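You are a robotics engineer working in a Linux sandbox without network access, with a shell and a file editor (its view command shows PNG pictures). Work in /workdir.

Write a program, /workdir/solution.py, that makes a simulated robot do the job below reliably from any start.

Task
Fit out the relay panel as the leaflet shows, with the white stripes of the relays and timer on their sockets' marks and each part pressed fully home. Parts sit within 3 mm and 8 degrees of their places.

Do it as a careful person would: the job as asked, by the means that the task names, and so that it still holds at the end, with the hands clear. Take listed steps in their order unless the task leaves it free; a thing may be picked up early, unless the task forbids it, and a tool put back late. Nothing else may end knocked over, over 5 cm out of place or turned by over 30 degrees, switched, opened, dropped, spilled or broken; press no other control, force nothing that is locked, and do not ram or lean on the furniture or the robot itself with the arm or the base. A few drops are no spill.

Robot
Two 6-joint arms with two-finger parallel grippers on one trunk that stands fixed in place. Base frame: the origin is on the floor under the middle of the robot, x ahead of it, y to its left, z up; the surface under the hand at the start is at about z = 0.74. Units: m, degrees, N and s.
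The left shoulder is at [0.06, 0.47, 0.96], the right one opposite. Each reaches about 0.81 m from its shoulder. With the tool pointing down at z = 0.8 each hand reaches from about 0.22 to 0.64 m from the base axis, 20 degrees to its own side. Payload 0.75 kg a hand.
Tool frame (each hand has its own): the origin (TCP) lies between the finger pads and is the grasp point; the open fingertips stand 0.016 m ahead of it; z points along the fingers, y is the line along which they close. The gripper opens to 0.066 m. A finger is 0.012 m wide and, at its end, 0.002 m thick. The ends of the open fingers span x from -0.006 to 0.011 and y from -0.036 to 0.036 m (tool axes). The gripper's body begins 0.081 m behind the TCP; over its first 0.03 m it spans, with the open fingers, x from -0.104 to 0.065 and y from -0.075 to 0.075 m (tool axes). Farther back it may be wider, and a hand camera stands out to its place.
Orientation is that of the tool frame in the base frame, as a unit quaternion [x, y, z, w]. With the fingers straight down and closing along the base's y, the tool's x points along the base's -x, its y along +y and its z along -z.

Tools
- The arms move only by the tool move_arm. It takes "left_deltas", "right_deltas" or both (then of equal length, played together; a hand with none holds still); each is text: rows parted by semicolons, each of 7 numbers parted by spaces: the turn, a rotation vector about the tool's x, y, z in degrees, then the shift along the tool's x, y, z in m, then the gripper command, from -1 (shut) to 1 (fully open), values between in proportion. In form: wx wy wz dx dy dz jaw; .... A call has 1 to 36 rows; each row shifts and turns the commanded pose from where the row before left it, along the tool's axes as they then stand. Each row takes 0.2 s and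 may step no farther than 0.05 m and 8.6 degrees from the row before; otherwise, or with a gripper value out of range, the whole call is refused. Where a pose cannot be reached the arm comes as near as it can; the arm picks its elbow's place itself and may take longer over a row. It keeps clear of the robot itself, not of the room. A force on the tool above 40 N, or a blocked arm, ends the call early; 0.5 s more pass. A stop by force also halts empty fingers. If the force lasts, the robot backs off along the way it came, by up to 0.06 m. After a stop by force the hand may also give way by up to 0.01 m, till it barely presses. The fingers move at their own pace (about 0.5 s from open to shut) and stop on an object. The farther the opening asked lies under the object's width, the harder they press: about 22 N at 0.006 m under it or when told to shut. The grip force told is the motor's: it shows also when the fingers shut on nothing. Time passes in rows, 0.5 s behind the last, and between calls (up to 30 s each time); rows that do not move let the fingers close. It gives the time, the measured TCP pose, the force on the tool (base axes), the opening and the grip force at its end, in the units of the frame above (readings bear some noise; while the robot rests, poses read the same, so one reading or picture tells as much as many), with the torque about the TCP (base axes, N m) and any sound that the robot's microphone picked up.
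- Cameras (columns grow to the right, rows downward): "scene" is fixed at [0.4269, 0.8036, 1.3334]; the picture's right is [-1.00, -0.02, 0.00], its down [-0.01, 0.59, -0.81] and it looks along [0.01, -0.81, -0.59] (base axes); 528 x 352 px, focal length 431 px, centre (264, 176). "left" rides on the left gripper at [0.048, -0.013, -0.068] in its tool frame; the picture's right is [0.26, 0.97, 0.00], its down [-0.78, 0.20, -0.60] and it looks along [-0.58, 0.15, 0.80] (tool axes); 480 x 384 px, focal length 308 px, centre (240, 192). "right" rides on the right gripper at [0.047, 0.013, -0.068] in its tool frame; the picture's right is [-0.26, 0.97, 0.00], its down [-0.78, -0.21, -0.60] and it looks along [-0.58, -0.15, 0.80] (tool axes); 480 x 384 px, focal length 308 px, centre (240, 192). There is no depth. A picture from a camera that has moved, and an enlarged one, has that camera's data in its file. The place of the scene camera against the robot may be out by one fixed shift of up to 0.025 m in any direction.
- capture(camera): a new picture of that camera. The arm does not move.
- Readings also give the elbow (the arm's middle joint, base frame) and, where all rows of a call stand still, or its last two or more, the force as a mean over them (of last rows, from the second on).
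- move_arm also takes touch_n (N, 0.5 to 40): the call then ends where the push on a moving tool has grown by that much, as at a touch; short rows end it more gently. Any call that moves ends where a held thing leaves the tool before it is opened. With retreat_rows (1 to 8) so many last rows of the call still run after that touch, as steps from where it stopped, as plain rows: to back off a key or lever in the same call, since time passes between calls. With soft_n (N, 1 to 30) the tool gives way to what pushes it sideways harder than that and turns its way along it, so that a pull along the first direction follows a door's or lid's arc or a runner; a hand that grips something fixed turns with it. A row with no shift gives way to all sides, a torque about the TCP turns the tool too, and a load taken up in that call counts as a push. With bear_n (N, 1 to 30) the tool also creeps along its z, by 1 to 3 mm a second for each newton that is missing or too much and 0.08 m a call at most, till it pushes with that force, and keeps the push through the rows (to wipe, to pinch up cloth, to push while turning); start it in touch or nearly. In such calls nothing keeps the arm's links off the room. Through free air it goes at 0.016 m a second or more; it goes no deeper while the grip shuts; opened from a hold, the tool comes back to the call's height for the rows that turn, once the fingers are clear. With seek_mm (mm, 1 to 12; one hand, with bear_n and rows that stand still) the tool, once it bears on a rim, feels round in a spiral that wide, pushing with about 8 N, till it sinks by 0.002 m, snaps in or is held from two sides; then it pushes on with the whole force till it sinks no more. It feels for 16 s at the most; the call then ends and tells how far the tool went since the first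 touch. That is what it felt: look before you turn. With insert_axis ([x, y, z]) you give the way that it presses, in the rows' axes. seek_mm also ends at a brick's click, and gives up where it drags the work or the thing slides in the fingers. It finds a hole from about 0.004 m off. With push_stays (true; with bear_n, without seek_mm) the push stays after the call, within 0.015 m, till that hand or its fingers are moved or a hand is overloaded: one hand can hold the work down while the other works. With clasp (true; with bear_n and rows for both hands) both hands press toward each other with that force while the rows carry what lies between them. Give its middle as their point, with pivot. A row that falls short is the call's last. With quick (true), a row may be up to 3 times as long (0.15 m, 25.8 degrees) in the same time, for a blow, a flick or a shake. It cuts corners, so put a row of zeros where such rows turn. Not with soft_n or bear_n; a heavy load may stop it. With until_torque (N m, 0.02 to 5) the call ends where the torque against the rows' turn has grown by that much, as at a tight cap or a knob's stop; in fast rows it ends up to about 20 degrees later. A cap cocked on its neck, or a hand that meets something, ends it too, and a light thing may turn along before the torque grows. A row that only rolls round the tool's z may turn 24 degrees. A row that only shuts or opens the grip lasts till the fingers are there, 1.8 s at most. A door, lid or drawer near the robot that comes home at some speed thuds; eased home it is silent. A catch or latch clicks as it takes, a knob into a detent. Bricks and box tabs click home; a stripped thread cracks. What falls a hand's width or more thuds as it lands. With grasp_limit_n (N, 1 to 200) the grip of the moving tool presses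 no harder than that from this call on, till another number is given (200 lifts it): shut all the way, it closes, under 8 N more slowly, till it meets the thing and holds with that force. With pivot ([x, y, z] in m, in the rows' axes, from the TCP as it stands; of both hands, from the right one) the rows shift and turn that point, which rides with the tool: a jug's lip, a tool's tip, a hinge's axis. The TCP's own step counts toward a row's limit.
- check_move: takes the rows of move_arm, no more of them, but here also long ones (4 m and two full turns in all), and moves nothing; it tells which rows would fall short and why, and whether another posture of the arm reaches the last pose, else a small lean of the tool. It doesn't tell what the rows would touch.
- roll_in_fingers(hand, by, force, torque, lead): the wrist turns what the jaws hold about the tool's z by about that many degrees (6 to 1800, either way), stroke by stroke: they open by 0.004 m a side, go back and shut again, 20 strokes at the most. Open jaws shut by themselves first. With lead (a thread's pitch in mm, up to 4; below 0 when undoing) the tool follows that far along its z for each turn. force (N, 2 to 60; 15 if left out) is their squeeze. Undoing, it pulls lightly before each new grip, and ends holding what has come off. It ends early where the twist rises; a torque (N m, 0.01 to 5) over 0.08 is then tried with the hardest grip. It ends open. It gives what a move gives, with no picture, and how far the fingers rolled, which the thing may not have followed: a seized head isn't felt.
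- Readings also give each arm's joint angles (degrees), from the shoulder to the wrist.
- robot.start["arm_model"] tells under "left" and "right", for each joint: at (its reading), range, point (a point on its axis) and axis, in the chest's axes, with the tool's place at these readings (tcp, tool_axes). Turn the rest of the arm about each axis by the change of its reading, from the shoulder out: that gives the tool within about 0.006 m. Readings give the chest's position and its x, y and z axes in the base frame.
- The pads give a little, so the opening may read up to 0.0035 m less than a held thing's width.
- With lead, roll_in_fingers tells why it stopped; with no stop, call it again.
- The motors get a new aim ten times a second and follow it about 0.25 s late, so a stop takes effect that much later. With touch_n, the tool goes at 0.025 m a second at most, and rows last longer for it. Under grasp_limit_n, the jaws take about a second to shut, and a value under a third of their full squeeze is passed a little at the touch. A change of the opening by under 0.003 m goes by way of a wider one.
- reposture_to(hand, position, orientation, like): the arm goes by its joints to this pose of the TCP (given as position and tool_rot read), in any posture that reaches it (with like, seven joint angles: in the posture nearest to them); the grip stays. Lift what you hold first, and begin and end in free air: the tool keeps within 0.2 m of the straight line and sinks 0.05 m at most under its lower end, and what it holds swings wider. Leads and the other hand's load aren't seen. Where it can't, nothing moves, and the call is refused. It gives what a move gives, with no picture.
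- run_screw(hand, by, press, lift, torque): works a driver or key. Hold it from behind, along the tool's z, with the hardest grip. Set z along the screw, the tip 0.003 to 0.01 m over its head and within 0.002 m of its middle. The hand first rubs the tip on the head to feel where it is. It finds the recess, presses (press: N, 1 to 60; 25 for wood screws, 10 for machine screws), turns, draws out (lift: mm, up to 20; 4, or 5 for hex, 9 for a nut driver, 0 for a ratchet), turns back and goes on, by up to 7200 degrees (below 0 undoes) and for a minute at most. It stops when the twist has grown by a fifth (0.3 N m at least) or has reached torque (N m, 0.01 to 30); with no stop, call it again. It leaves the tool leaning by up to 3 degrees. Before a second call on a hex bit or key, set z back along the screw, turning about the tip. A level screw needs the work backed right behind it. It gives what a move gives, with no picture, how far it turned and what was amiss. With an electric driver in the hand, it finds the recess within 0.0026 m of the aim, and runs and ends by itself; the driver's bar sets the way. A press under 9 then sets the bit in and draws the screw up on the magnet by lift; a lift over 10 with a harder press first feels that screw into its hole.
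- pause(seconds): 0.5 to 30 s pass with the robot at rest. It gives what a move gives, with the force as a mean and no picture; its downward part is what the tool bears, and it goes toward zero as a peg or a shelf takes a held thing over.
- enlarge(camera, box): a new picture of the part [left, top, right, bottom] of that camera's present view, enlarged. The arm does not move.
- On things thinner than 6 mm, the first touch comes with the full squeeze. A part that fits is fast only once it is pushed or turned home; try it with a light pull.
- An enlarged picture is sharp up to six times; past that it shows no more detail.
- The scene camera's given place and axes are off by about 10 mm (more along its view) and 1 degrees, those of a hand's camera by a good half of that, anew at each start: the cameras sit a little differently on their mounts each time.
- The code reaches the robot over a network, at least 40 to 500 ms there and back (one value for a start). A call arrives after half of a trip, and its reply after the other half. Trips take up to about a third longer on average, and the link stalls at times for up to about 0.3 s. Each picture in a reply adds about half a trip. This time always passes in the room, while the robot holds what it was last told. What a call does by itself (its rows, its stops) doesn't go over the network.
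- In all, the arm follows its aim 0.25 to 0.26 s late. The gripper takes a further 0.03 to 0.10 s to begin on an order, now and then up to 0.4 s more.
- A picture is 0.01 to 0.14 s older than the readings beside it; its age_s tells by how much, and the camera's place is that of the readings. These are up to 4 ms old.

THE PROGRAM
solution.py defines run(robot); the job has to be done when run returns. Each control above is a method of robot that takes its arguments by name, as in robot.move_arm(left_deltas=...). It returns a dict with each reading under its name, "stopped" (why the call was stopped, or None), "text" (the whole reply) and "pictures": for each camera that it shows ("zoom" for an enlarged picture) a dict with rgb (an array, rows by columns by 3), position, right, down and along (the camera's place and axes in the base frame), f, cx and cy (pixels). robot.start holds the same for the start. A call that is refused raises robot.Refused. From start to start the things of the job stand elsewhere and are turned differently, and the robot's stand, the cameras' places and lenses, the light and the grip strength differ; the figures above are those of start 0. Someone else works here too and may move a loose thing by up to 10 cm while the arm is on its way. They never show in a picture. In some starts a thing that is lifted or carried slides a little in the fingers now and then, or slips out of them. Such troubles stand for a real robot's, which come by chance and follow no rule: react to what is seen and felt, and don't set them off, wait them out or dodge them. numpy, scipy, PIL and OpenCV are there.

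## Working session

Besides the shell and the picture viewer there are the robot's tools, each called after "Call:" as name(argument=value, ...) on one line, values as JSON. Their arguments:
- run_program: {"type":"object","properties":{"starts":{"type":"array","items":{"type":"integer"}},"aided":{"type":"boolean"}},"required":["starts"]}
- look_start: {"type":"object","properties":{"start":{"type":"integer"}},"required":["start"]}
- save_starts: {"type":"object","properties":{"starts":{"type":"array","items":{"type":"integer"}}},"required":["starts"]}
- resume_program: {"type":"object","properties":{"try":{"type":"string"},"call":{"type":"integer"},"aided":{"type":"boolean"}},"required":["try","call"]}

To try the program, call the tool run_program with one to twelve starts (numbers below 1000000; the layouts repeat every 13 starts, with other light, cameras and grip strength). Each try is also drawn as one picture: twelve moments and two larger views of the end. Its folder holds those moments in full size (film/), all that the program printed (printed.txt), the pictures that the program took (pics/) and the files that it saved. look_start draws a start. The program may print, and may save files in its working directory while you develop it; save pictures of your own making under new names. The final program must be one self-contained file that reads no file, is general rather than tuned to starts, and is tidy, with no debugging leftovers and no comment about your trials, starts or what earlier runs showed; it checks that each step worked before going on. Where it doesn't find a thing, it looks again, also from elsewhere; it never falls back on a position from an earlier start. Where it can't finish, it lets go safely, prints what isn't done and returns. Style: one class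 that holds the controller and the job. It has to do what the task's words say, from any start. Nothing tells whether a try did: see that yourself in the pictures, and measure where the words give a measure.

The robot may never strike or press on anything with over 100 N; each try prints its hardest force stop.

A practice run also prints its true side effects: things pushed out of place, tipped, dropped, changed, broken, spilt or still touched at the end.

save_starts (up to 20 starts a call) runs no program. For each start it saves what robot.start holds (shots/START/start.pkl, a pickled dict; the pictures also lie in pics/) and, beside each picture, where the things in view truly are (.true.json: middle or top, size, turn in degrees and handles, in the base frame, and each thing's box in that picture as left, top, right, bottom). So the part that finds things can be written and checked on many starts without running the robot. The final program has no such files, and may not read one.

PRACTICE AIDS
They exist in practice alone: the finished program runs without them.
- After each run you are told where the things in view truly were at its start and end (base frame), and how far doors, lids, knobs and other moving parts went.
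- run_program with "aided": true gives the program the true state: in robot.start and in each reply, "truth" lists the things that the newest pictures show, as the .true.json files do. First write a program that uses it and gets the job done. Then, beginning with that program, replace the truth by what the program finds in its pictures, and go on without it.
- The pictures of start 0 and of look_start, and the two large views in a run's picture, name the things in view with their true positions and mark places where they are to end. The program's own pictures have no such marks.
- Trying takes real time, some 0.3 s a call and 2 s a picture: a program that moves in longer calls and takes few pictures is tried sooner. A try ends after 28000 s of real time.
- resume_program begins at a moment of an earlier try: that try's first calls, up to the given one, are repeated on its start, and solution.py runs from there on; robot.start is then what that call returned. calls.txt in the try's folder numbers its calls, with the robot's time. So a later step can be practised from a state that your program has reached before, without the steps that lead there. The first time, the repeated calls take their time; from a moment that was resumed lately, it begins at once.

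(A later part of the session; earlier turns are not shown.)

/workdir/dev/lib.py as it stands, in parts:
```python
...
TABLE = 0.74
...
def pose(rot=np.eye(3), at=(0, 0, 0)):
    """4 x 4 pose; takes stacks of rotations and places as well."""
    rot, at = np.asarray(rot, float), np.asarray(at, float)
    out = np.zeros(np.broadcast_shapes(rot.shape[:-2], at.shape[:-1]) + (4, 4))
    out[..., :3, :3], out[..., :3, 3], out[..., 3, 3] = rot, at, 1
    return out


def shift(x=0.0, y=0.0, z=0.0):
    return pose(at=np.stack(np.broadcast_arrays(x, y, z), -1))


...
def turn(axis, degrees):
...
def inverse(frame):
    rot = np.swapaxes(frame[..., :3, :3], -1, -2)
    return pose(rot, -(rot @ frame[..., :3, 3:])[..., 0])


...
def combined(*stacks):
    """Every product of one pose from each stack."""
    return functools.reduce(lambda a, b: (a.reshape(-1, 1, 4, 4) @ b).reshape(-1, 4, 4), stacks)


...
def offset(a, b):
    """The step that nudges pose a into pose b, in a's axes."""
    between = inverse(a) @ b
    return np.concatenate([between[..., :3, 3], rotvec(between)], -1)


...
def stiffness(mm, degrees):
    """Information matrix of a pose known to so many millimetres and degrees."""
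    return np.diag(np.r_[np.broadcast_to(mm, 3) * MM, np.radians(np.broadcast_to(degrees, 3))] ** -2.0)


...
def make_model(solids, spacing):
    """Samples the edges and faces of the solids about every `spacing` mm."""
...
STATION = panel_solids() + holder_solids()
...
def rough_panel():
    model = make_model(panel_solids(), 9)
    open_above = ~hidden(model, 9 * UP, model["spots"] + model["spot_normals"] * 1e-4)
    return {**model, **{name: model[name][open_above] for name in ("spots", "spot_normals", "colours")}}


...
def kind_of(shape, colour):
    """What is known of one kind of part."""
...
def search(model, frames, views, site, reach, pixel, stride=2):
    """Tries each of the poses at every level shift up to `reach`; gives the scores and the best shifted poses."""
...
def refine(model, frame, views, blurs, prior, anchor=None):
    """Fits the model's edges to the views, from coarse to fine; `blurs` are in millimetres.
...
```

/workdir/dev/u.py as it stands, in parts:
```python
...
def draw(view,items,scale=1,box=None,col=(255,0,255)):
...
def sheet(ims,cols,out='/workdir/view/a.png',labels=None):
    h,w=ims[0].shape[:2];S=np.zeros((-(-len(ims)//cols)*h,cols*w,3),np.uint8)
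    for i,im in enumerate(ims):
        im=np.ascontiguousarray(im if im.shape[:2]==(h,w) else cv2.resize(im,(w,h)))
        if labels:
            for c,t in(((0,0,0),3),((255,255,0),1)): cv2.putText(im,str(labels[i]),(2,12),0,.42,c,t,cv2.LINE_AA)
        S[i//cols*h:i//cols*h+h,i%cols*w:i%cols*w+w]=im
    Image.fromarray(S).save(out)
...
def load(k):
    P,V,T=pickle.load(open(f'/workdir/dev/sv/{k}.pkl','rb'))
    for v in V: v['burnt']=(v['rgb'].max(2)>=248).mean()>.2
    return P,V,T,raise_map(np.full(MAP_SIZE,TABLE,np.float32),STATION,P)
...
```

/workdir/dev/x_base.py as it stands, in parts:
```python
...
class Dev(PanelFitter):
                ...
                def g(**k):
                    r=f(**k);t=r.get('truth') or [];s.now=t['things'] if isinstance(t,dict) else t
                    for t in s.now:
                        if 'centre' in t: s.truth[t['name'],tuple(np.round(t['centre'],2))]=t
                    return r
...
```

```bash
cd /workdir && cat dev/x_base.py dev/x_ins.py dev/u.py dev/build.py dev/rep.py; cat runs/020_start54/log.txt; cat runs/020_start54/printed.txt
```

```text
import pickle,time,traceback
np.set_printoptions(precision=2,suppress=True,linewidth=200)
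U=np.array([1e3]*3+[57.3]*3)
class Dev(PanelFitter):
    def __init__(s,robot):
        s.logf=open('log.txt','w');s.views=[];s.moves=[];s.truth={};s.tag=''
        class R:
            def __getattr__(_,n):
                f=getattr(robot,n)
                if n not in('capture','enlarge'): return f
                def g(**k):
                    r=f(**k);t=r.get('truth') or [];s.now=t['things'] if isinstance(t,dict) else t
                    for t in s.now:
                        if 'centre' in t: s.truth[t['name'],tuple(np.round(t['centre'],2))]=t
                    return r
                return g
        super().__init__(R())
    def note(s,*w): print('%.0f'%s.reading['time'],*['%.3f'%x if isinstance(x,(float,np.floating)) else x for x in w],file=s.logf,flush=True)
    def look(s,*a,**k):
        v=super().look(*a,**k);v['tag']=s.tag;v['truth']=s.now;v['n']=len(s.views);s.views.append(v);return v
    def play(s,h,o,**k):
        a=s.aim[h];r=super().play(h,o,**k);s.moves.append((h,np.array([a,*o]),s.read_pose(h),s.aim_known[h],s.reading[h+'_wrist_force'],s.reading[h+'_ft_torque'],s.reading['time']))
        if not r: s.note('STOPPED',s.reading['stopped'],[l for l in s.reading['text'].split('\n') if 'short' in l])
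        return r
    def dump(s): pickle.dump(dict(views=[s.placed(v) for v in s.views],panel=s.panel,truth=s.truth,moves=s.moves,errors=s.errors,sightings=s.sightings,mounts=s.mounts),open('data.pkl','wb'))
def kind_named(n):
    if 'timer' in n: return kind_of('relay','grey')
    if 'fuse cover' in n: return kind_of('cover','grey')
    for s in('fuse','plug','relay'):
        if n.endswith(s): return kind_of(s,n.split()[0])
def aided_parts(s,V):
    P=s.panel;s.d=d=P[:3,3]-[round((P[0,3]-.03)/.05)*.05+.03,round((P[1,3]-.01)/.05)*.05+.01,.74];out=[]
    for t in list(s.truth.values())[::-1]:
        kd=kind_named(t['name']);p=t['centre']+d
        if not kd or any(norm(p-middle_of(o))<.012 for o in out) or sum(o['kind'] is kd for o in out)>=sum(a is kd for a,b in steps_of_job()): continue
        f=examine(kd,p,V,s.fixed,False,.008)
        if f['grade']<.6 or 15<t['tilt']<80: f=max(f,examine(kd,p,V,s.fixed,True,.008),key=lambda f:f['grade'])
        s.note(t['name'],f['grade'],(middle_of(f)-p)*1e3);f['pose']=rested(kd,f['pose'],s.fixed)[0];out.append(f)
    return out
def tr(s,part):
    c=[t for t in s.now if kind_named(t['name']) is part['kind']]
    if not c: return 'unseen'
    t=min(c,key=lambda t:norm(t['centre']+s.d-middle_of(part)));return (t['centre']+s.d-s.panel[:3,3])*1e3,t['yaw'],t['tilt']
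def run(robot):
    s=Dev(robot)
    try:
        s.tag='survey';V=s.find_panel();s.tag='';raise_map(s.fixed,STATION,s.panel);s.ground=s.fixed.copy();s.parts=aided_parts(s,V)
        for t in s.truth.values():
            if 'coil' in t['name']: raise_map(s.ground,[rod(0,0,34,0,27,'blue')],shift(*(t['centre']+s.d)[:2],TABLE))
        todo=[dict(kind=a,pose=s.panel@b,home=True) for a,b in steps_of_job()];todo=[todo[i] for i in (6,10,7,11,0,3,1,4,2,5,8,9,12,13)]
        for n in range(9):
            if len(todo)<=9: break
            m=next_move(todo,s.parts,s.ground,s.panel);p=m['part'];s.note('==== MOVE',p['kind']['shape'],p['kind']['colour'],m['cost'],m.get('hand'),middle_of(p))
            if m['cost']==np.inf: todo.pop(0);continue
            h=m['hand'];s.park('left' if h=='right' else 'right')
            if not s.take(m):
                s.held=None;s.jaws[h]=.066;s.truth={};V=[]
                for g in survey_poses(h,s.panel): s.travel(h,g);V.append(s.look(h))
                c=[f for f in aided_parts(s,V) if f['kind'] is p['kind'] and not any(overlap(f,o) for o in others(s.parts,p))];p.update(c[0]);continue
            to,home=s.destination(m);p['moves']=p.get('moves',0)+1
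            p0=to
            if lowest(p['kind'],to)>TABLE+MM:
                to=s.line_up(h,to);s.note('tilt',np.degrees(np.arccos(-s.tool(h)[2,2])));g=to@inverse(p['in_hand'])
                s.note('inserted',s.insert(h,to,26 if home else 6))
                v=s.look(h);s.look_at_held(h,v);p['pose']=to;s.note('truth pressed',tr(s,p))
                s.steer(h,[shift(z=s.miss(h,g)[1])@g]*3)
            else:
                g=to@inverse(p['in_hand']);s.travel(h,shift(z=.007)@g,.03);s.settle(h,shift(z=.007)@g,.003,3);s.steer(h,shift(z=np.array([4,2,0,-1,-1])*MM)@g);s.note('lowered',offset(to,s.tool(h)@p['in_hand'])*U)
            s.let_go(h);s.look(h,middle_of(p),1.6);p['pose']=to;s.note('truth',tr(s,p),(middle_of(p)-s.panel[:3,3])*1e3)
            if home: p.update(todo.pop(0))
    except Exception: s.note(traceback.format_exc())
    s.dump()
import os; os.environ['OPENBLAS_NUM_THREADS']='1'
import sys,pickle,time,glob
from PIL import Image
for _f in sorted(glob.glob('/workdir/src/*.py')): exec(compile(open(_f).read(),_f,'exec'))
np.set_printoptions(precision=2,suppress=True,linewidth=170)
U=np.array([1e3]*3+[57.3]*3)
def draw(view,items,scale=1,box=None,col=(255,0,255)):
    im=cv2.resize(view['rgb'],None,fx=scale,fy=scale,interpolation=cv2.INTER_CUBIC)
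    fr=cv2.resize(view['free'],im.shape[1::-1],interpolation=cv2.INTER_NEAREST);im[fr==0]=im[fr==0]//2+np.uint8([50,0,0])
    for model,T in items:
        M=inverse(view['camera'])@T;idx=visible_edges(model,inverse(M)[:3,3]);Y=apply(M,model['points'][idx])
        for u,v in (project(view,Y[Y[:,2]>0.01])+0.5)*scale-0.5:
            if abs(u)<1e4 and abs(v)<1e4: cv2.circle(im,(int(u*16),int(v*16)),10,col,-1,cv2.LINE_AA,4)
    if box is not None: im=im[int(box[1]*scale):int(box[3]*scale),int(box[0]*scale):int(box[2]*scale)]
    return im
def crop(view,p,half=0.05,n=200):
    Y=apply(inverse(view['camera']),np.array([p]))[0];c=project(view,Y);k=n/2/(half*view['f']/Y[2])
    A=np.array([[k,0,n/2-k*c[0]],[0,k,n/2-k*c[1]]])
    return dict(burnt=view.get('burnt'),rgb=cv2.warpAffine(view['rgb'],A,(n,n),flags=cv2.INTER_CUBIC),free=cv2.warpAffine(view['free'],A,(n,n),flags=cv2.INTER_NEAREST),camera=view['camera'],f=view['f']*k,centre=A@np.r_[view['centre'],1])
def sheet(ims,cols,out='/workdir/view/a.png',labels=None):
    h,w=ims[0].shape[:2];S=np.zeros((-(-len(ims)//cols)*h,cols*w,3),np.uint8)
    for i,im in enumerate(ims):
        im=np.ascontiguousarray(im if im.shape[:2]==(h,w) else cv2.resize(im,(w,h)))
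        if labels:
            for c,t in(((0,0,0),3),((255,255,0),1)): cv2.putText(im,str(labels[i]),(2,12),0,.42,c,t,cv2.LINE_AA)
        S[i//cols*h:i//cols*h+h,i%cols*w:i%cols*w+w]=im
    Image.fromarray(S).save(out)
def nominal(start,h):
    m=start['arm_model'][h];u,_,vt=np.linalg.svd(np.array(m['tool_axes']).T)
    return inverse(pose(u@vt,np.array(m['tcp'])+[0,0,.96]))@camera_of(start['pictures'][h])
def kind_named(n):
    if 'timer' in n: return kind_of('relay','grey')
    if 'fuse cover' in n: return kind_of('cover','grey')
    for s in('fuse','plug','relay'):
        if n.endswith(s): return kind_of(s,n.split()[0])
def truths(P,T):
    d=P[:3,3]-[round((P[0,3]-.03)/.05)*.05+.03,round((P[1,3]-.01)/.05)*.05+.01,.74];out=[]
    for t in T:
        if kind_named(t['name']) and not any(norm(t['centre']+d-o[1])<.01 for o in out): out.append((kind_named(t['name']),t['centre']+d,t))
    return out

def load(k):
    P,V,T=pickle.load(open(f'/workdir/dev/sv/{k}.pkl','rb'))
    for v in V: v['burnt']=(v['rgb'].max(2)>=248).mean()>.2
    return P,V,T,raise_map(np.full(MAP_SIZE,TABLE,np.float32),STATION,P)
def nm(kd): return kd['colour'][:3]+kd['shape'][0].upper()
import glob,sys
s=''.join(open(f).read() for f in sorted(glob.glob('/workdir/src/*.py')))
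open('/workdir/dev/lib.py','w').write(s)
if sys.argv[1:]: s="import os; os.environ['OPENBLAS_NUM_THREADS']='1'\n"+s
for f in sys.argv[1:]: s+='\n\n'+open(f).read()
open('/workdir/solution.py','w').write(s)
"""replace(file, name, text): swaps a top-level def or a method by name"""
import re
def put(p,text):
    p='/workdir/src/'+p;s=open(p).read()
    ind=re.match(r'\n*( *)',text).group(1)
    for chunk in re.split(r'\n+(?=%sdef )'%ind,text.strip('\n')):
        name=re.match(r' *def (\w+)',chunk).group(1)
        m=re.search(r'^%sdef %s\(.*?(?=\n+%s[^ \n]|\n*\Z)'%(ind,name,' {0,%d}'%len(ind)),s,re.S|re.M)
        s=s[:m.start()]+chunk+s[m.end():] if m else s.rstrip('\n')+('\n\n' if ind else '\n\n\n')+chunk+'\n'
    open(p,'w').write(s)
def sub(p,*pairs):
    p='/workdir/src/'+p if '/' not in p else p;s=open(p).read()
    for a,b in zip(pairs[::2],pairs[1::2]):
        assert a in s,a
        s=s.replace(a,b)
    open(p,'w').write(s)
13 sight left 0.523 [505.1  172.67   0.48   1.8    4.82   3.26]
18 sight left 0.441 [523.05 164.34 -10.45  -2.27   0.04   1.67]
21 sight left 0.471 [503.35 178.93   7.16   0.96   6.45   3.58]
25 sight left 0.354 [ 507.73  111.04   -4.29   -5.48   -0.56 -176.83]
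25 Traceback (most recent call last):
  File "solution.py", line 1582, in run
    s.tag='survey';V=s.find_panel();s.tag='';raise_map(s.fixed,STATION,s.panel);s.ground=s.fixed.copy();s.parts=aided_parts(s,V)
                                                                                                                ~~~~~~~~~~~^^^^^
  File "solution.py", line 1571, in aided_parts
    f=examine(kd,p,V,s.fixed,False,.008)
  File "solution.py", line 865, in examine
    views = best_views(views, site, 5)
  File "solution.py", line 810, in best_views
    worth = (shown > 0.5) * shown ** 2 * unit(eyes)[:, 2] * np.minimum([v["f"] for v in views] / norm(eyes), 1500)
                                         ~~~~~~~~~~^^^^^^
IndexError: too many indices for array: array is 1-dimensional, but 2 were indexed
```

```bash
cd /workdir && python3 - <<'E'
exec(open('dev/u.py').read())
D=pickle.load(open('runs/020_start54/data.pkl','rb'))
sheet([draw(v,[]) for v in D['views']],2)
print([ (v['burnt'],(v['rgb'].max(2)>=248).mean()) for v in D['views']])
E
grep -v -e settle -e sight runs/020_start57/log.txt | cut -c1-150 | sed -n 15,140p
```

```text
[(np.False_, np.float64(9.223090277777778e-05)), (np.False_, np.float64(0.00021158854166666667)), (np.False_, np.float64(0.0004123263888888889)), (np.False_, np.float64(8.138020833333333e-05))]
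167 ==== MOVE plug red 0.708 left [0.61 0.22 0.76]
179 close 29 1.331 [1.05 0.84 1.  ] [-1.96  0.02 -3.5   2.97  3.62  0.64]
189 at grasp [ 0.28  0.89 -1.92] [-0.66 -0.83  1.84 -0.18 -0.18  0.21] [1.9, -1.2, 1.0]
191 shut 0.012 0.013 [-0.53 -0.67  2.24 -0.22  0.05  0.33] 30.100
192 held 30 0.624 [0.96 0.84] [-0.91  0.19 -1.74  1.85 -3.15  3.11] 0.012
192 dest 1.492 True
203 held 31 0.591 [0.87 0.83] [-0.73 -0.22 -1.02 -0.61 -9.09  1.63] 0.012
203 line 0.657 [-0.24 -0.8   0.25] [-0.3   0.16 -0.18] miss [ 0.58  5.91  9.65  9.3  -0.5  -2.2 ]
206 held 32 0.668 [0.92 0.85] [-0.17  0.42 -1.23 -2.17 -5.11 -2.31] 0.012
206 line 0.647 [-0.7  -0.61  0.14] [-0.49  0.08 -0.14] miss [-0.97  1.73  1.55  5.59  4.07 -0.18]
213 tilt 46.487
213   ins 17.6 [-1.13  3.3 ] 17.6 F 0.0 [1.1, -1.2]  0
214   ins 15.6 [-0.22  2.72] 19.0 F 2.9 [-1.0, 1.5]  0
215   ins 14.0 [0.64 1.89] 19.8 F 1.9 [1.3, 0.4]  1
216   ins 14.6 [-0.65  0.26] 20.5 F 3.4 [-1.7, 2.5]  2
217   ins 15.1 [-0.48  0.05] 20.8 F 2.6 [-2.4, 1.6]  3
219   ins 15.2 [ 3.23 -2.01] 25.8 F 2.5 [0.3, 0.0]  4
222   ins 20.0 [-1.    0.34] 21.6 F 0.5 [1.9, -1.9]  5
224   ins 18.0 [ 1.4  -2.33] 25.5 F 1.1 [5.4, -3.8]  5
227   ins 19.5 [-0.78 -0.16] 24.8 F 1.2 [6.3, -3.8]  6
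230   ins 18.6 [ 1.37 -0.32] 26.7 F 1.6 [5.2, -3.3]  7
232   ins 20.3 [-1.6  -0.36] 25.1 F 0.8 [6.2, -3.2]  8
235   ins 18.5 [0.81 0.25] 27.1 F 1.0 [5.2, -3.5]  9
238   ins 20.3 [-0.32  0.38] 27.2 F 0.9 [5.1, -3.2]  10
240   ins 20.2 [1.11 0.2 ] 28.7 F 1.8 [4.9, -3.4]  11
243   ins 21.5 [-1.69  0.7 ] 29.6 F 2.1 [5.2, -3.5]  12
245   ins 22.2 [0.58 0.7 ] 32.1 F 2.0 [4.8, -3.1]  13
248   ins 24.5 [-0.02  0.17] 32.5 F 1.9 [5.0, -4.0]  14
248 inserted False
248 held 33 0.724 [0.96 0.84] [ 1.43  0.14 -1.26 -0.88  0.73 -2.96] 0.012
248 truth pressed (array([-18., -41.,  62.]), -86.0, 18)
252 truth (array([  0., -50.,  23.]), -99.0, 119) [-18.73 -36.56  28.39]
252 ==== MOVE relay grey 8.917 left [0.68 0.13 0.76]
267 close 35 1.197 [1.09 0.75 1.  ] [-0.13  0.29  0.38  0.74 -0.07  0.03]
273 at grasp [-0.82  0.4  -1.9 ] [1.93 0.26 0.8  0.05 0.82 0.25] [-7.9, 5.8, 3.6]
274 shut 0.032 0.033 [ 0.64 -0.36  1.24 -0.06  0.55  0.04] 29.800
276 held 36 0.588 [1.04 0.82] [-1.02 -0.22  1.35  1.32 -0.07  0.69] 0.032
276 dest 6.517 False
282 lowered [-1.17 -1.61 -1.7  -0.06 -0.06 -0.18]
285 truth (array([-200., -130.,   16.]), -104.0, 90) [-197.87 -133.34   16.4 ]
285 ==== MOVE relay blue 0.213 left [0.39 0.39 0.77]
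295 close 38 1.453 [1.09 0.87 1.  ] [-0.64  0.5  -1.23  0.09  0.07 -0.25]
301 at grasp [ 0.01  0.45 -0.26] [ 0.19  0.35  0.34  0.2   0.2  -0.13] [0.5, 0.7, 1.8]
303 shut 0.032 0.033 [ 0.31  0.24  0.47  0.24  0.31 -0.13] 30.100
304 held 39 0.781 [1.08 0.85] [-0.56  0.16 -0.19  0.36 -2.29  0.34] 0.032
304 dest 0.124 True
310 held 40 0.700 [0.87 0.84] [ 0.01 -0.01 -0.42 -0.32 -0.17 -0.59] 0.032
310 line 0.669 [-0.13 -0.2   0.14] [-0.01  0.04 -0.05] miss [-0.94  1.62  7.05 -0.52  0.15  0.64]
313 held 41 0.715 [0.87 0.84] [ 0.03  0.02  0.02 -0.01 -0.05  0.05] 0.032
313 line 0.662 [-0.5  -0.3  -0.09] [ 0.01  0.09 -0.14] miss [0.16 0.14 0.08 0.28 0.49 0.14]
314 tilt 19.928
314   ins 17.9 [ 0.11 -0.22] 17.9 F 0.0 [-6.2, 5.0]  0
315   ins 15.9 [ 0.38 -0.45] 17.9 F 0.6 [-1.8, 1.9]  0
316   ins 13.9 [ 0.18 -0.96] 16.8 F 0.7 [-1.9, 0.3]  0
317   ins 11.9 [ 0.36 -0.77] 16.2 F 0.8 [1.3, 0.0]  1
318   ins 11.0 [-0.55 -0.29] 14.0 F 1.2 [1.8, -1.4]  2
320   ins 9.0 [-0.73 -0.41] 12.8 F 1.7 [-2.1, 1.6]  3
322   ins 7.2 [-0.72 -0.63] 12.3 F 6.5 [-2.5, 0.8]  4
325   ins 6.5 [-1.03 -0.87] 12.0 F 9.2 [-3.1, 2.7]  5
327   ins 6.0 [-0.66 -0.94] 11.8 F 9.9 [-1.2, -1.4]  6
330   ins 5.6 [-0.79 -0.69] 7.2 F 4.5 [2.5, -3.3]  7
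331   ins 1.6 [-0.73 -0.79] 7.0 F 6.1 [-4.5, 1.2]  7
332   ins -2.4 [-0.98 -0.85] 5.3 F 5.9 [-5.5, 1.6]  7
333   ins -6.4 [-0.88 -0.85] 5.2 F 8.6 [-3.6, 1.9]  7
334   ins -10.4 [-0.82 -0.71] 3.9 F 14.4 [0.1, -2.0]  7
335   ins -14.4 [-0.81 -0.71] 3.8 F 14.8 [-1.9, 0.4]  7
336   ins -18.4 [-0.89 -0.68] 3.6 F 15.1 [-6.5, 2.8]  7
337   ins -22.4 [-0.76 -0.66] 0.3 F 13.1 [1.6, -2.3] snap 7
337 inserted True
337 held 42 0.738 [0.89 0.86] [ 1.1  -0.57 -0.43  1.37  0.84  0.67] 0.032
337 truth pressed (array([50., 93., 45.]), -90.0, 1)
341 truth (array([50., 93., 45.]), -90.0, 1) [49.4  92.64 43.21]
341 ==== MOVE plug yellow 1.699 left [0.38 0.15 0.76]
351 close 44 0.267 [0.21 0.82 1.  ] [ 0.29  0.15  0.76  0.22 -0.26 -1.02]
358 at grasp [-0.21  0.2   0.41] [ 0.31  0.28 -0.27 -0.73  0.28 -0.27] [-5.0, 2.8, 2.3]
360 shut 0.012 0.013 [-0.08 -0.68 -0.15 -0.43  0.11 -0.27] 29.600
361 held 45 0.707 [0.26 0.84] [-0.21  0.5   0.31 -2.06 -6.56 -1.64] 0.012
361 dest 1.891 True
365 held 46 0.584 [0.17 0.67] [ 0.03 -0.07 -0.71 -0.72 -2.74  0.17] 0.012
365 line 0.679 [-0.09 -1.03  0.93] [-0.66  0.23 -0.41] miss [-1.71  5.9   5.54  3.73  0.26 -0.37]
368 held 47 0.564 [0.18 0.67] [-0.03  0.04  0.39  0.11  1.45 -0.41] 0.012
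368 line 0.670 [-0.12 -0.81  0.25] [-0.81  0.17 -0.28] miss [ 0.27 -0.59 -0.61 -0.95  0.31  0.12]
372 tilt 44.657
372   ins 20.2 [-0.62 -0.51] 20.2 F 0.0 [-5.4, 3.2]  0
373   ins 18.2 [-0.81 -0.21] 18.7 F -0.4 [-4.9, 4.2]  0
374   ins 16.2 [-0.65 -0.54] 17.9 F 1.1 [-3.8, 3.0]  0
375   ins 14.2 [-0.49 -0.77] 17.8 F 3.1 [-6.4, 4.3]  0
376   ins 12.8 [-0.13 -0.97] 18.1 F 2.7 [-7.2, 4.5]  1
377   ins 12.9 [-0.02 -1.07] 18.1 F 3.2 [-6.2, 5.2]  2
378   ins 12.7 [ 0.02 -1.1 ] 18.1 F 2.7 [-1.6, 0.9]  3
380   ins 12.5 [ 0.66 -1.39] 18.0 F 2.8 [2.8, -2.0]  4
383   ins 12.2 [ 0.8  -0.64] 17.7 F 3.1 [2.9, -3.0]  5
386   ins 11.7 [ 0.89 -0.35] 17.7 F 2.1 [2.5, -1.8]  6
388   ins 11.5 [ 0.95 -0.05] 17.8 F 4.2 [5.9, -2.6]  7
391   ins 11.4 [0.8 0.8] 17.7 F 5.4 [5.7, -4.0]  8
393   ins 11.1 [ 1.55 -0.06] 17.6 F 4.9 [5.6, -4.2]  9
396   ins 10.8 [-2.08  3.72] 10.6 F 2.0 [3.7, -1.3]  10
397   ins 6.8 [-2.09  3.72] 10.5 F 3.6 [-9.9, 8.8]  10
398   ins 2.8 [-1.99  3.33] 9.4 F 7.8 [-11.2, 10.4]  10
399   ins -1.2 [-1.71  2.91] 8.5 F 8.2 [-8.4, 10.6]  10
400   ins -5.2 [-1.54  1.74] 6.8 F 10.5 [-12.7, 12.0]  10
401   ins -9.2 [-1.39  1.6 ] 6.3 F 12.8 [-9.3, 11.0]  10
402   ins -13.2 [-1.53  1.38] 5.1 F 12.3 [-9.5, 8.7]  10
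403   ins -17.2 [-1.3   0.98] 2.0 F 12.1 [-7.4, 7.4] snap 10
403 inserted True
403 held 48 0.668 [0.16 0.77] [-0.22 -0.08  0.86  0.55 -0.48  0.29] 0.012
403 truth pressed (array([-18., -95.,  31.]), 90.0, 3)
408 truth (array([-18., -96.,  31.]), 90.0, 2) [-18.21 -96.74  28.5 ]
408 ==== MOVE relay orange 1.815 left [0.35 0.02 0.77]
416 close 50 0.515 [0.4  0.85 1.  ] [-1.05 -0.3  -0.47 -0.09 -0.05  0.44]
424 at grasp [ 0.12 -0.19  0.14] [-0.06 -0.2  -0.16 -0.01  0.05  0.02] [-0.3, 0.6, 1.4]
426 shut 0.032 0.033 [-0.2  -0.1   0.2  -0.12  0.16 -0.01] 30.100
427 held 51 0.785 [0.78 0.86] [ 0.84  0.17 -0.94  0.07 -1.21 -0.59] 0.032
427 dest 0.914 True
435 held 52 0.751 [0.6  0.85] [ 0.24 -0.31 -0.17  1.6   1.15  0.77] 0.032
435 line 0.687 [-0.2  -0.58  0.41] [-0.11 -0.17 -0.22] miss [-1.37  2.45  6.13  1.59 -0.58 -0.43]
439 held 53 0.709 [0.55 0.84] [ 0.52 -0.44 -0.51  2.49 -0.54  1.94] 0.032
439 line 0.682 [-0.08 -0.39  0.12] [-0.06 -0.03 -0.26] miss [ 0.39  2.47  0.2   3.24  0.96 -0.75]
445 tilt 18.581
445   ins 16.4 [-0.66 -1.75] 16.4 F 0.0 [8.3, -6.7]  0
446   ins 14.4 [-1.   -1.72] 14.8 F 1.9 [9.8, -7.3]  0
447   ins 12.4 [-0.81 -1.77] 14.7 F 2.6 [8.2, -6.6]  0
448   ins 10.4 [-0.37  3.09] 14.7 F 0.5 [0.1, -1.1]  0
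449   ins 9.7 [-0.02  2.56] 14.8 F 1.3 [2.5, -0.8]  1
450   ins 9.6 [0.03 0.92] 16.4 F 0.0 [-3.4, 3.6]  2
451   ins 11.0 [0.03 0.92] 16.5 F 0.1 [-2.9, 2.4]  3
```

View /workdir/view/a.png

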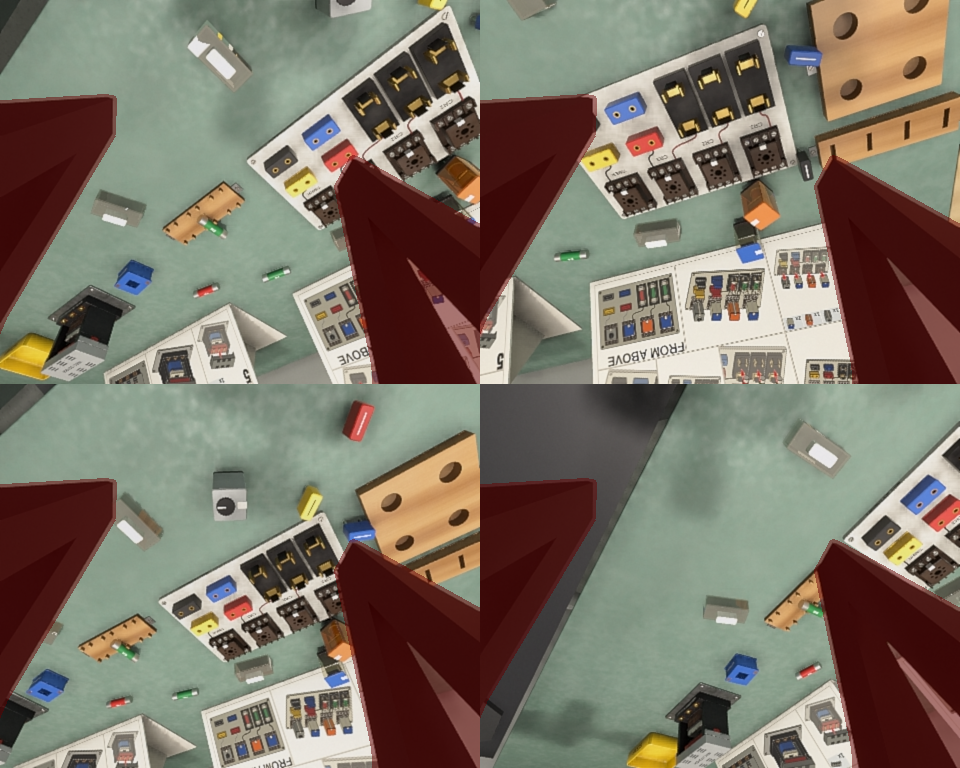

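```bash
cd /workdir && cat > dev/t_views.py <<'E'
exec(open('/workdir/dev/u.py').read())
D=pickle.load(open(glob.glob(f'/workdir/runs/{sys.argv[1]}/data.pkl')[0],'rb'))
ST=make_model(STATION,1.5)
ims=[];N=[int(a) for a in sys.argv[3:]]
for n in N:
    v=[v for v in D['views'] if v['n']==n][0]
    if v['rgb'].ndim==1: v['rgb']=cv2.imdecode(v['rgb'],1);v['free']=cv2.imdecode(v['free'],0)
    ims.append(draw(v,[(ST if a=='station' else kind_of(a,b)['fine'],T) for a,b,T in v.get('fits',[])]))
sheet(ims,int(sys.argv[2]),labels=N)
E
python3 dev/t_views.py 020_start57 3 29 30 32 33 47 53; grep -v -e settle -e sight runs/020_start57/log.txt | cut -c1-150 | sed -n 141,165p
```

```text
454   ins 10.9 [ 1.3  -2.27] 20.4 F 2.2 [4.5, -4.4]  4
457   ins 14.6 [ 0.12 -0.84] 22.7 F 1.0 [3.6, -3.4]  5
459   ins 16.7 [ 0.26 -1.25] 26.5 F 1.1 [4.1, -3.0]  6
462   ins 20.3 [-2.56  1.47] 23.5 F 0.9 [6.8, -5.4]  7
464   ins 18.3 [-0.28  0.87] 21.4 F 1.5 [7.2, -5.5]  8
467   ins 16.3 [ 0.14 -1.15] 19.4 F 0.7 [7.0, -6.0]  9
470   ins 14.3 [-0.74  1.28] 14.7 F -0.9 [8.5, -6.3]  10
472   ins 12.3 [ 2.56 -1.65] 15.0 F 2.3 [8.4, -7.2]  10
475   ins 10.3 [ 0.58 -0.45] 17.8 F 1.3 [5.3, -4.3]  11
478   ins 10.6 [-0.76  1.72] 14.4 F 2.8 [8.2, -6.9]  12
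480   ins 8.6 [ 0.25 -0.92] 14.5 F 6.0 [8.0, -5.8]  13
483   ins 6.9 [ 0.43 -1.6 ] 14.4 F 5.6 [8.3, -6.4]  14
483 inserted False
483 held 54 0.563 [0.59 0.76] [-1.06 -0.18  0.7   0.36  0.39 -0.88] 0.032
483 truth pressed (array([51., 28., 58.]), -89.0, 5)
487 truth (array([18., 58., 39.]), -1.0, 67) [49.71 30.58 43.42]
487 ==== MOVE fuse green 3.999 right [ 0.56 -0.1   0.75]
500 close 56 1.037 [0.88 0.79 1.  ] [-0.15  0.34 -0.67 -1.1   0.07  0.21]
507 at grasp [0.99 0.53 0.49] [ 0.74 -0.97 -0.11 -0.19 -0.11  0.2 ] [-7.4, -7.4, 5.7]
508 shut 0.013 0.014 [ 0.32 -0.85  0.79 -0.27  0.04  0.18] 30.000
510 held 57 0.765 [0.86 0.84] [-0.24 -0.09  0.87 -0.59 -1.13 -0.57] 0.013
510 dest 3.632 False
522 lowered [ 0.47  0.76 -0.41  0.22 -0.03 -0.23]
525 truth (array([-176.,  -34.,    7.]), 179.0, 7) [-175.87  -35.34    7.18]
525 ==== MOVE fuse green 0.022 left [0.35 0.03 0.75]
```

View /workdir/view/a.png

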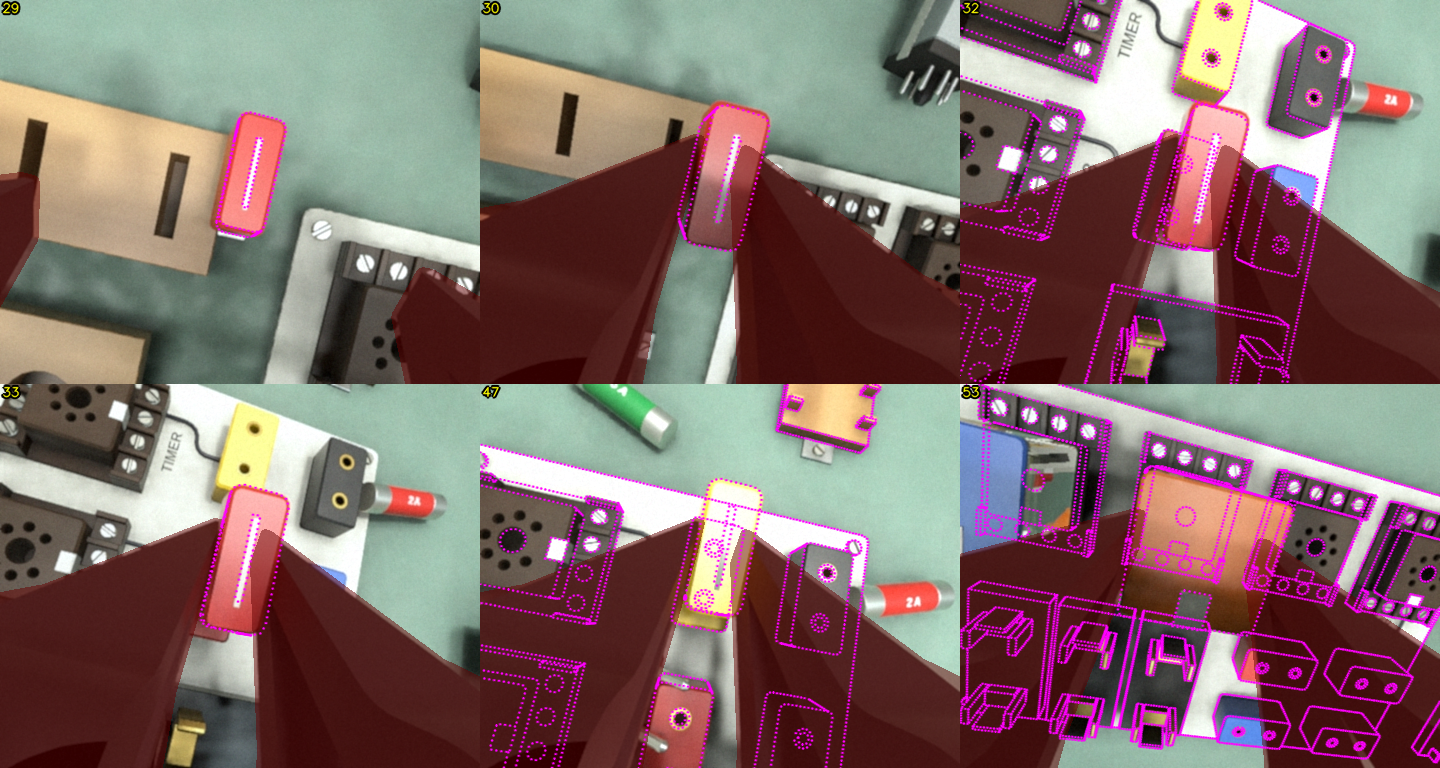

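```bash
cd /workdir && grep -v -e settle -e sight -e '  ins' -e ' dest ' -e 'at grasp' runs/020_start64/log.txt | cut -c1-140 | sed -n 1,75p
```

```text
164 black link plug 0.529 [-0.9  -1.97  0.18]
164 blue link plug 0.904 [-1.14 -1.02  0.09]
164 yellow link plug 0.882 [ 1.4   0.3  -0.77]
164 red link plug 0.972 [-1.49  1.14 -1.48]
164 clear fuse cover 1.169 [ 3.04 -1.87 -0.41]
164 clear fuse cover 1.164 [ 2.32  0.87 -1.16]
164 clear fuse cover 1.074 [-0.22 -1.24 -1.91]
164 red fuse 1.028 [ 1.29 -1.56 -0.22]
164 green fuse 0.846 [ 2.28  0.51 -0.22]
164 green fuse 0.896 [ 1.46 -0.17 -0.55]
164 grey timer 1.108 [-1.23  0.93  0.02]
164 blue topped relay 0.918 [-1.78 -1.15  0.04]
164 orange relay 0.864 [-2.43  0.66 -1.86]
164 blue topped relay 0.853 [-2.07 -1.87 -0.09]
164 ==== MOVE plug red 3.213 left [0.66 0.3  0.76]
172 close 28 1.141 [0.93 0.81 1.  ] [ 0.92 -1.77 -0.35 -0.21  0.1   0.72]
182 shut 0.030 0.031 [ 0.06 -0.01  1.1   0.23  0.36  0.22] 22.300
184 held 29 0.717 [0.57 0.84] [-0.28  0.01 -1.44  0.21 -2.61  0.69] 0.030
188 held 30 0.728 [0.48 0.85] [ 0.09 -0.05 -0.12 -0.24 -0.22 -0.1 ] 0.030
188 line 0.739 [ 0.85 -0.48  0.3 ] [-0.06 -0.2   0.16] miss [-4.74 -0.91  5.45 -0.04  0.51  0.05]
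190 held 31 0.727 [0.48 0.85] [ 0.04 -0.   -0.08 -0.38 -0.11 -0.32] 0.030
190 line 0.717 [ 0.86 -0.38  0.15] [ 0.08 -0.11  0.18] miss [-0.08  0.26 -0.18  0.11  0.2   0.47]
192 tilt 32.812
202 inserted True
202 held 32 0.548 [0.44 0.73] [ 0.03  0.02 -0.05  1.77 -0.11  0.94] 0.030
202 truth pressed (array([ 80., 173.,  23.]), 180.0, 3)
207 truth (array([ 80., 174.,  22.]), -180.0, 0) [ 79.58 174.2   20.6 ]
207 ==== MOVE plug red 1.597 left [0.6  0.19 0.76]
214 close 34 0.289 [0.99 0.85 0.23] [-1.73  1.26  0.45  0.98  3.33 -0.09]
222 shut 0.012 0.013 [-0.04 -1.74  0.62  0.06 -0.01  0.24] 21.600
224 held 35 0.216 [0.13 0.4 ] [-1.25 -0.17 -2.37 -1.05  2.8  -8.07] 0.000
287 black link plug 0.794 [-0.89 -2.38 -0.12]
287 blue link plug 0.918 [-0.76 -0.8  -0.12]
287 yellow link plug 0.898 [ 2.37 -0.85 -2.58]
287 red link plug 0.613 [-0.78  0.54 13.99]
287 clear fuse cover 1.085 [ 5.67  5.5  -1.43]
287 clear fuse cover 1.159 [ 1.82  8.45 -0.48]
287 clear fuse cover 0.933 [-0.47 -1.51 -2.92]
287 red fuse 0.871 [-0.22 -5.63 -4.5 ]
287 green fuse 0.436 [2.47 7.77 0.21]
287 green fuse 0.791 [1.4  7.92 0.02]
287 grey timer 1.068 [-1.42  0.85 -0.82]
287 blue topped relay 0.413 [-10.22  -4.84   0.32]
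287 orange relay 0.891 [-3.18  0.86 -2.26]
287 blue topped relay 0.858 [-1.89 -1.7  -0.16]
287 ==== MOVE plug red 9.413 left [0.6  0.19 0.78]
300 close 48 0.630 [0.67 0.67 1.  ] [ 0.61  0.48  1.8   2.7  -0.02 -0.43]
308 shut 0.044 0.031 [-1.31  0.69  1.41 -0.81 -0.34 -0.17] 22.000
310 STOPPED stopped in row 5 (left hand): the force on the tool passed its limit at 40 N (the readings are from after the stop); the command
310 held 49 0.509 [0.64 0.63] [ 0.59 -1.29 -1.5   0.88  1.11  0.69] 0.044
313 STOPPED stopped in row 3 (left hand): the force on the tool passed its limit at 42 N (the readings are from after the stop); the command
314 STOPPED stopped in row 3 (left hand): the force on the tool passed its limit at 43 N (the readings are from after the stop); the command
315 STOPPED stopped in row 3 (left hand): the force on the tool passed its limit at 42 N (the readings are from after the stop); the command
317 STOPPED stopped in row 5 (left hand): the force on the tool passed its limit at 40 N (the readings are from after the stop); the command
318 STOPPED stopped in row 6 (left hand): the arm was blocked; the commanded pose is now the measured one []
318 lowered [ -20.17  153.17 -210.28   76.72   13.73   78.91]
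326 truth (array([ 79., 174.,  22.]), -179.0, 0) [-196.24  -82.98    6.5 ]
326 ==== MOVE plug red 1.987 right [ 0.33 -0.07  0.75]
339 close 51 -0.028 [0.1  0.06 1.  ] [ 0.   -0.76 -1.91 -1.21 -0.   -0.01]
346 shut 0.000 0.031 [-0.13 -1.06 -0.14 -0.07  0.31  0.09] 16.900
348 held 52 0.111 [0. 0.] [-5.57  0.04 -2.49  0.31  3.49 -0.98] 0.000
395 black link plug 0.497 [-0.72 -1.5  -0.73]
395 blue link plug 0.887 [-1.56 -1.08  0.16]
395 yellow link plug 0.806 [ 1.04 -0.04 -0.3 ]
395 red link plug 0.541 [-1.69 -0.24 14.4 ]
395 clear fuse cover 1.196 [ 2.61 -1.8  -1.39]
395 clear fuse cover 1.157 [ 1.97  0.81 -0.59]
395 clear fuse cover 1.088 [-0.16 -1.02 -1.59]
395 red fuse 0.968 [ 1.35 -1.51 -0.04]
395 green fuse 0.905 [ 2.2   0.39 -0.75]
395 green fuse 0.869 [ 1.27 -0.3  -0.45]
395 grey timer 1.205 [-1.34  0.02 -0.22]
395 blue topped relay 0.746 [-1.26 -2.57  0.72]
395 orange relay 0.816 [-2.5  -1.59 -0.45]
395 blue topped relay 0.706 [-1.33 -5.19  1.8 ]
```

```bash
cd /workdir && for s in 63 56 58; do echo == $s; grep -e MOVE -e tilt -e inserted -e truth -e STOP runs/020_start$s/log.txt | cut -c1-100; done; grep -n -B1 -A1 -e ' 313\.' -e ' 371\.' -e ' 444\.' runs/020_start57/calls.txt | cut -c1-120 | head -20; head -3 runs/020_start57/calls.txt | cut -c1-200
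```

```text
== 63
207 ==== MOVE plug red 7.408 left [0.43 0.3  0.76]
236 truth (array([-196.,  -13.,   19.]), -90.0, 0) [-198.27  -13.34   18.75]
236 ==== MOVE plug red 1.854 right [0.38 0.   0.76]
274 tilt 40.021
310 inserted False
310 truth pressed (array([-17., -37.,  46.]), -98.0, 4)
316 truth (array([ -0., -40.,  24.]), -91.0, 121) [-18.6  -37.65  26.56]
316 ==== MOVE relay blue 1.482 left [0.47 0.07 0.77]
367 tilt 39.861
401 inserted False
401 truth pressed (array([51., 93., 56.]), -90.0, 1)
406 truth (array([51., 93., 54.]), -90.0, 1) [48.84 93.25 43.14]
406 ==== MOVE plug yellow 2.388 right [ 0.65 -0.14  0.76]
436 tilt 46.020
457 inserted True
457 truth pressed (array([-18., -95.,  31.]), 90.0, 2)
462 truth (array([-18., -95.,  31.]), 90.0, 2) [-18.35 -96.75  28.2 ]
462 ==== MOVE relay orange 7.528 left [0.54 0.38 0.76]
503 tilt 41.097
514 inserted True
514 truth pressed (array([  6., 202.,  38.]), -62.0, 3)
519 truth (array([  5., 201.,  37.]), -61.0, 0) [  3.33 202.29  35.76]
519 ==== MOVE relay orange 2.707 left [0.58 0.22 0.78]
542 STOPPED stopped in row 9 (left hand): the held thing left the tool; the commanded pose is now th
542 tilt 56.678
    to=s.line_up(h,to);s.note('tilt',np.degrees(np.arccos(-s.tool(h)[2,2])));g=to@inverse(p['in_hand
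== 56
213 ==== MOVE plug red 0.777 left [0.42 0.38 0.76]
253 tilt 30.912
275 inserted True
275 truth pressed (array([-18., -36.,  31.]), -90.0, 1)
281 truth (array([-18., -36.,  31.]), -90.0, 1) [-17.6  -37.06  29.45]
281 ==== MOVE relay blue 1.221 left [0.39 0.12 0.76]
327 tilt 52.472
350 inserted True
350 truth pressed (array([50., 93., 45.]), -90.0, 1)
356 truth (array([50., 93., 45.]), -90.0, 1) [49.06 92.43 43.08]
356 ==== MOVE plug yellow 1.921 left [0.71 0.35 0.76]
390 tilt 40.769
414 inserted True
414 truth pressed (array([-18., -96.,  31.]), 90.0, 2)
420 truth (array([-18., -96.,  31.]), 90.0, 2) [-17.65 -97.18  30.5 ]
420 ==== MOVE relay orange 0.685 left [0.32 0.31 0.77]
455 tilt 26.944
494 inserted True
494 truth pressed (array([48., 31., 45.]), -90.0, 4)
500 truth (array([49., 31., 45.]), -90.0, 3) [49.57 30.29 43.91]
500 ==== MOVE fuse green 4.048 right [ 0.57 -0.21  0.75]
541 truth (array([-141.,  -97.,    7.]), -150.0, 11) [-139.54  -97.34    7.18]
541 ==== MOVE fuse green 0.496 left [ 0.39 -0.03  0.75]
578 tilt 17.036
590 inserted True
590 truth pressed (array([-43., 102.,  31.]), -90.0, 25)
596 truth (array([-43., 102.,  31.]), -90.0, 25) [-42.66 100.65  29.33]
== 58
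210 ==== MOVE plug red 2.488 left [0.77 0.28 0.76]
263 tilt 41.459
287 inserted True
287 truth pressed (array([-18., -36.,  31.]), -90.0, 2)
293 truth (array([-18., -36.,  31.]), -90.0, 2) [-17.79 -36.25  28.65]
293 ==== MOVE relay blue 0.022 left [0.33 0.12 0.77]
338 tilt 5.566
356 inserted True
356 truth pressed (array([50., 93., 45.]), -90.0, 0)
362 truth (array([50., 93., 45.]), -90.0, 0) [50.27 92.98 43.7 ]
362 ==== MOVE plug yellow 0.457 left [0.39 0.14 0.76]
399 tilt 23.900
421 inserted True
421 truth pressed (array([-18., -96.,  31.]), -90.0, 0)
427 truth (array([-18., -96.,  31.]), -90.0, 0) [-18.33 -95.5   28.07]
427 ==== MOVE relay orange 0.300 left [0.67 0.42 0.77]
466 tilt 17.656
488 inserted True
488 truth pressed (array([50., 31., 45.]), -90.0, 0)
494 truth (array([50., 31., 45.]), -90.0, 0) [50.05 31.21 43.35]
494 ==== MOVE fuse green 0.022 left [0.33 0.02 0.75]
541 tilt 4.536
582 inserted False
582 truth pressed (array([-42., 102.,  57.]), 93.0, 117)
588 truth (array([-41., 102.,  35.]), 89.0, 118) [-41.46 102.57  29.08]
146-146 312.2 s move_arm
147:147 313.2 s move_arm
148:148 313.3 s capture
149-149 314.4 s move_arm
--
189-189 370.6 s move_arm
190:190 371.6 s move_arm
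191-191 372.6 s move_arm
--
239-239 443.2 s move_arm
240:240 444.2 s move_arm
241-241 445.2 s move_arm
1 1.0 s reposture_to
2 3.8 s move_arm
3 4.6 s reposture_to
```

```bash
cd /workdir
python3 - <<'E'
exec(open('dev/u.py').read())
D=pickle.load(open('runs/020_start54/data.pkl','rb'))
ST=make_model(STATION,3);rough=rough_panel();ims=[]
for v in D['views']:
    guess=shift(.5,0,TABLE)
    t=time.time();sc,ps=search(rough,guess@turn('z',np.arange(-180,180,4)),[v],guess[:3,3],.3,.005);g=ps[sc.argmax()];print(time.time()-t)
    f,i,s=refine(ST,g,[v],(6,4,2.5,1.5,.7,.3),stiffness(20,4));print(sc.max(),s,offset(g,f)*U,time.time()-t)
    ims.append(draw(v,[(ST,f)]))
    res=[]
    for tx,ty in [(0,0),(5,0),(-5,0),(0,5),(0,-5)]:
        c=v['camera'];w={**v,'camera':pose(at=c[:3,3])@turn('x',tx)@turn('y',ty)@pose(c[:3,:3])}
        g2=w['camera']@inverse(c)@g;g2=shift(*g2[:2,3],TABLE)@pose(g[:3,:3])
        sc,ps=search(rough,combined(shift(z=np.array([-.015,0,.015])),g2@turn('z',np.arange(-4,5,2))),[w],g2[:3,3],.03,.003)
        f,i,s=refine(ST,ps[sc.argmax()],[w],(2.5,1.5,.7,.3),stiffness(20,4));res.append((s,c@inverse(w['camera'])@f));print('   ',tx,ty,sc.max(),s,offset(g,res[-1][1])*U)
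    ims.append(draw(v,[(ST,max(res,key=lambda r:r[0])[1])]))
sheet(ims[:6],3)
E
```

```text
1.2433340549468994
145.1283 0.5233537554980536 [-5.4  -6.97  0.48  1.96  4.76 -0.74] 1.3127479553222656
    0 0 243.98209 0.7354400962940687 [  1.55 -11.01 -10.49  -0.64   2.81  -2.12]
    5 0 204.16 0.7358213974246531 [  1.55 -11.01 -10.49  -0.64   2.81  -2.11]
    -5 0 197.83215 0.7364714405297361 [  1.55 -11.   -10.49  -0.63   2.81  -2.11]
    0 5 156.84932 0.6298700106338017 [  3.01 -11.19  -7.33  -0.71  -0.75  -2.24]
    0 -5 258.40848 0.7351296258367968 [  1.55 -11.01 -10.49  -0.64   2.81  -2.11]
1.0731029510498047
201.72049 0.4412407336056335 [  2.65  -5.86 -10.45  -2.26   0.12  -2.33] 1.1605339050292969
    0 0 274.96698 0.7387597971246015 [ -1.6  -12.19  -1.24  -1.74   2.43  -2.05]
    5 0 257.54227 0.7387433144761814 [ -1.6  -12.19  -1.24  -1.74   2.43  -2.05]
    -5 0 215.59962 0.5365105217585054 [  0.1  -11.78  -6.94   0.93   0.57  -2.13]
    0 5 240.71452 0.7386551558696383 [ -1.6  -12.19  -1.24  -1.74   2.43  -2.05]
    0 -5 254.92197 0.7387776231385154 [ -1.6  -12.19  -1.24  -1.74   2.43  -2.05]
1.090463399887085
147.08751 0.47123760998885694 [-6.71 -0.6   7.16  1.19  6.41 -0.41] 1.1709623336791992
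    0 0 231.37709 0.7545426125094645 [  6.   -13.86  -9.17  -1.1    2.64  -1.9 ]
    5 0 213.24704 0.7548038328835044 [  6.   -13.86  -9.16  -1.1    2.64  -1.9 ]
    -5 0 198.02522 0.5540573691261674 [  9.89 -12.63 -11.65   1.66   0.16  -0.89]
    0 5 135.71935 0.5662360973391342 [  7.19 -13.35  -4.47  -0.91  -1.85  -1.66]
    0 -5 216.85324 0.7547976434798177 [  6.   -13.86  -9.17  -1.1    2.64  -1.9 ]
1.067333698272705
78.43365 0.354393498601913 [ 2.27 -1.04 -4.29  0.36 -3.55  3.1 ] 1.1264748573303223
    0 0 78.47907 0.3539782716878241 [ -5.44  -0.64 -12.32  -0.55  -2.4    3.78]
    5 0 75.87024 0.35212606295802457 [-11.99   1.5  -18.98   6.38  -2.38  -1.86]
    -5 0 67.587845 0.28880859143368154 [ -1.42  -2.37 -10.83  -5.85  -2.01   2.98]
    0 5 68.02301 0.3141107843334601 [0.02 1.48 4.74 0.79 5.04 1.25]
    0 -5 79.55536 0.35203259901691497 [-0.41 -1.49 -7.75 -0.97 -3.59  3.54]
```

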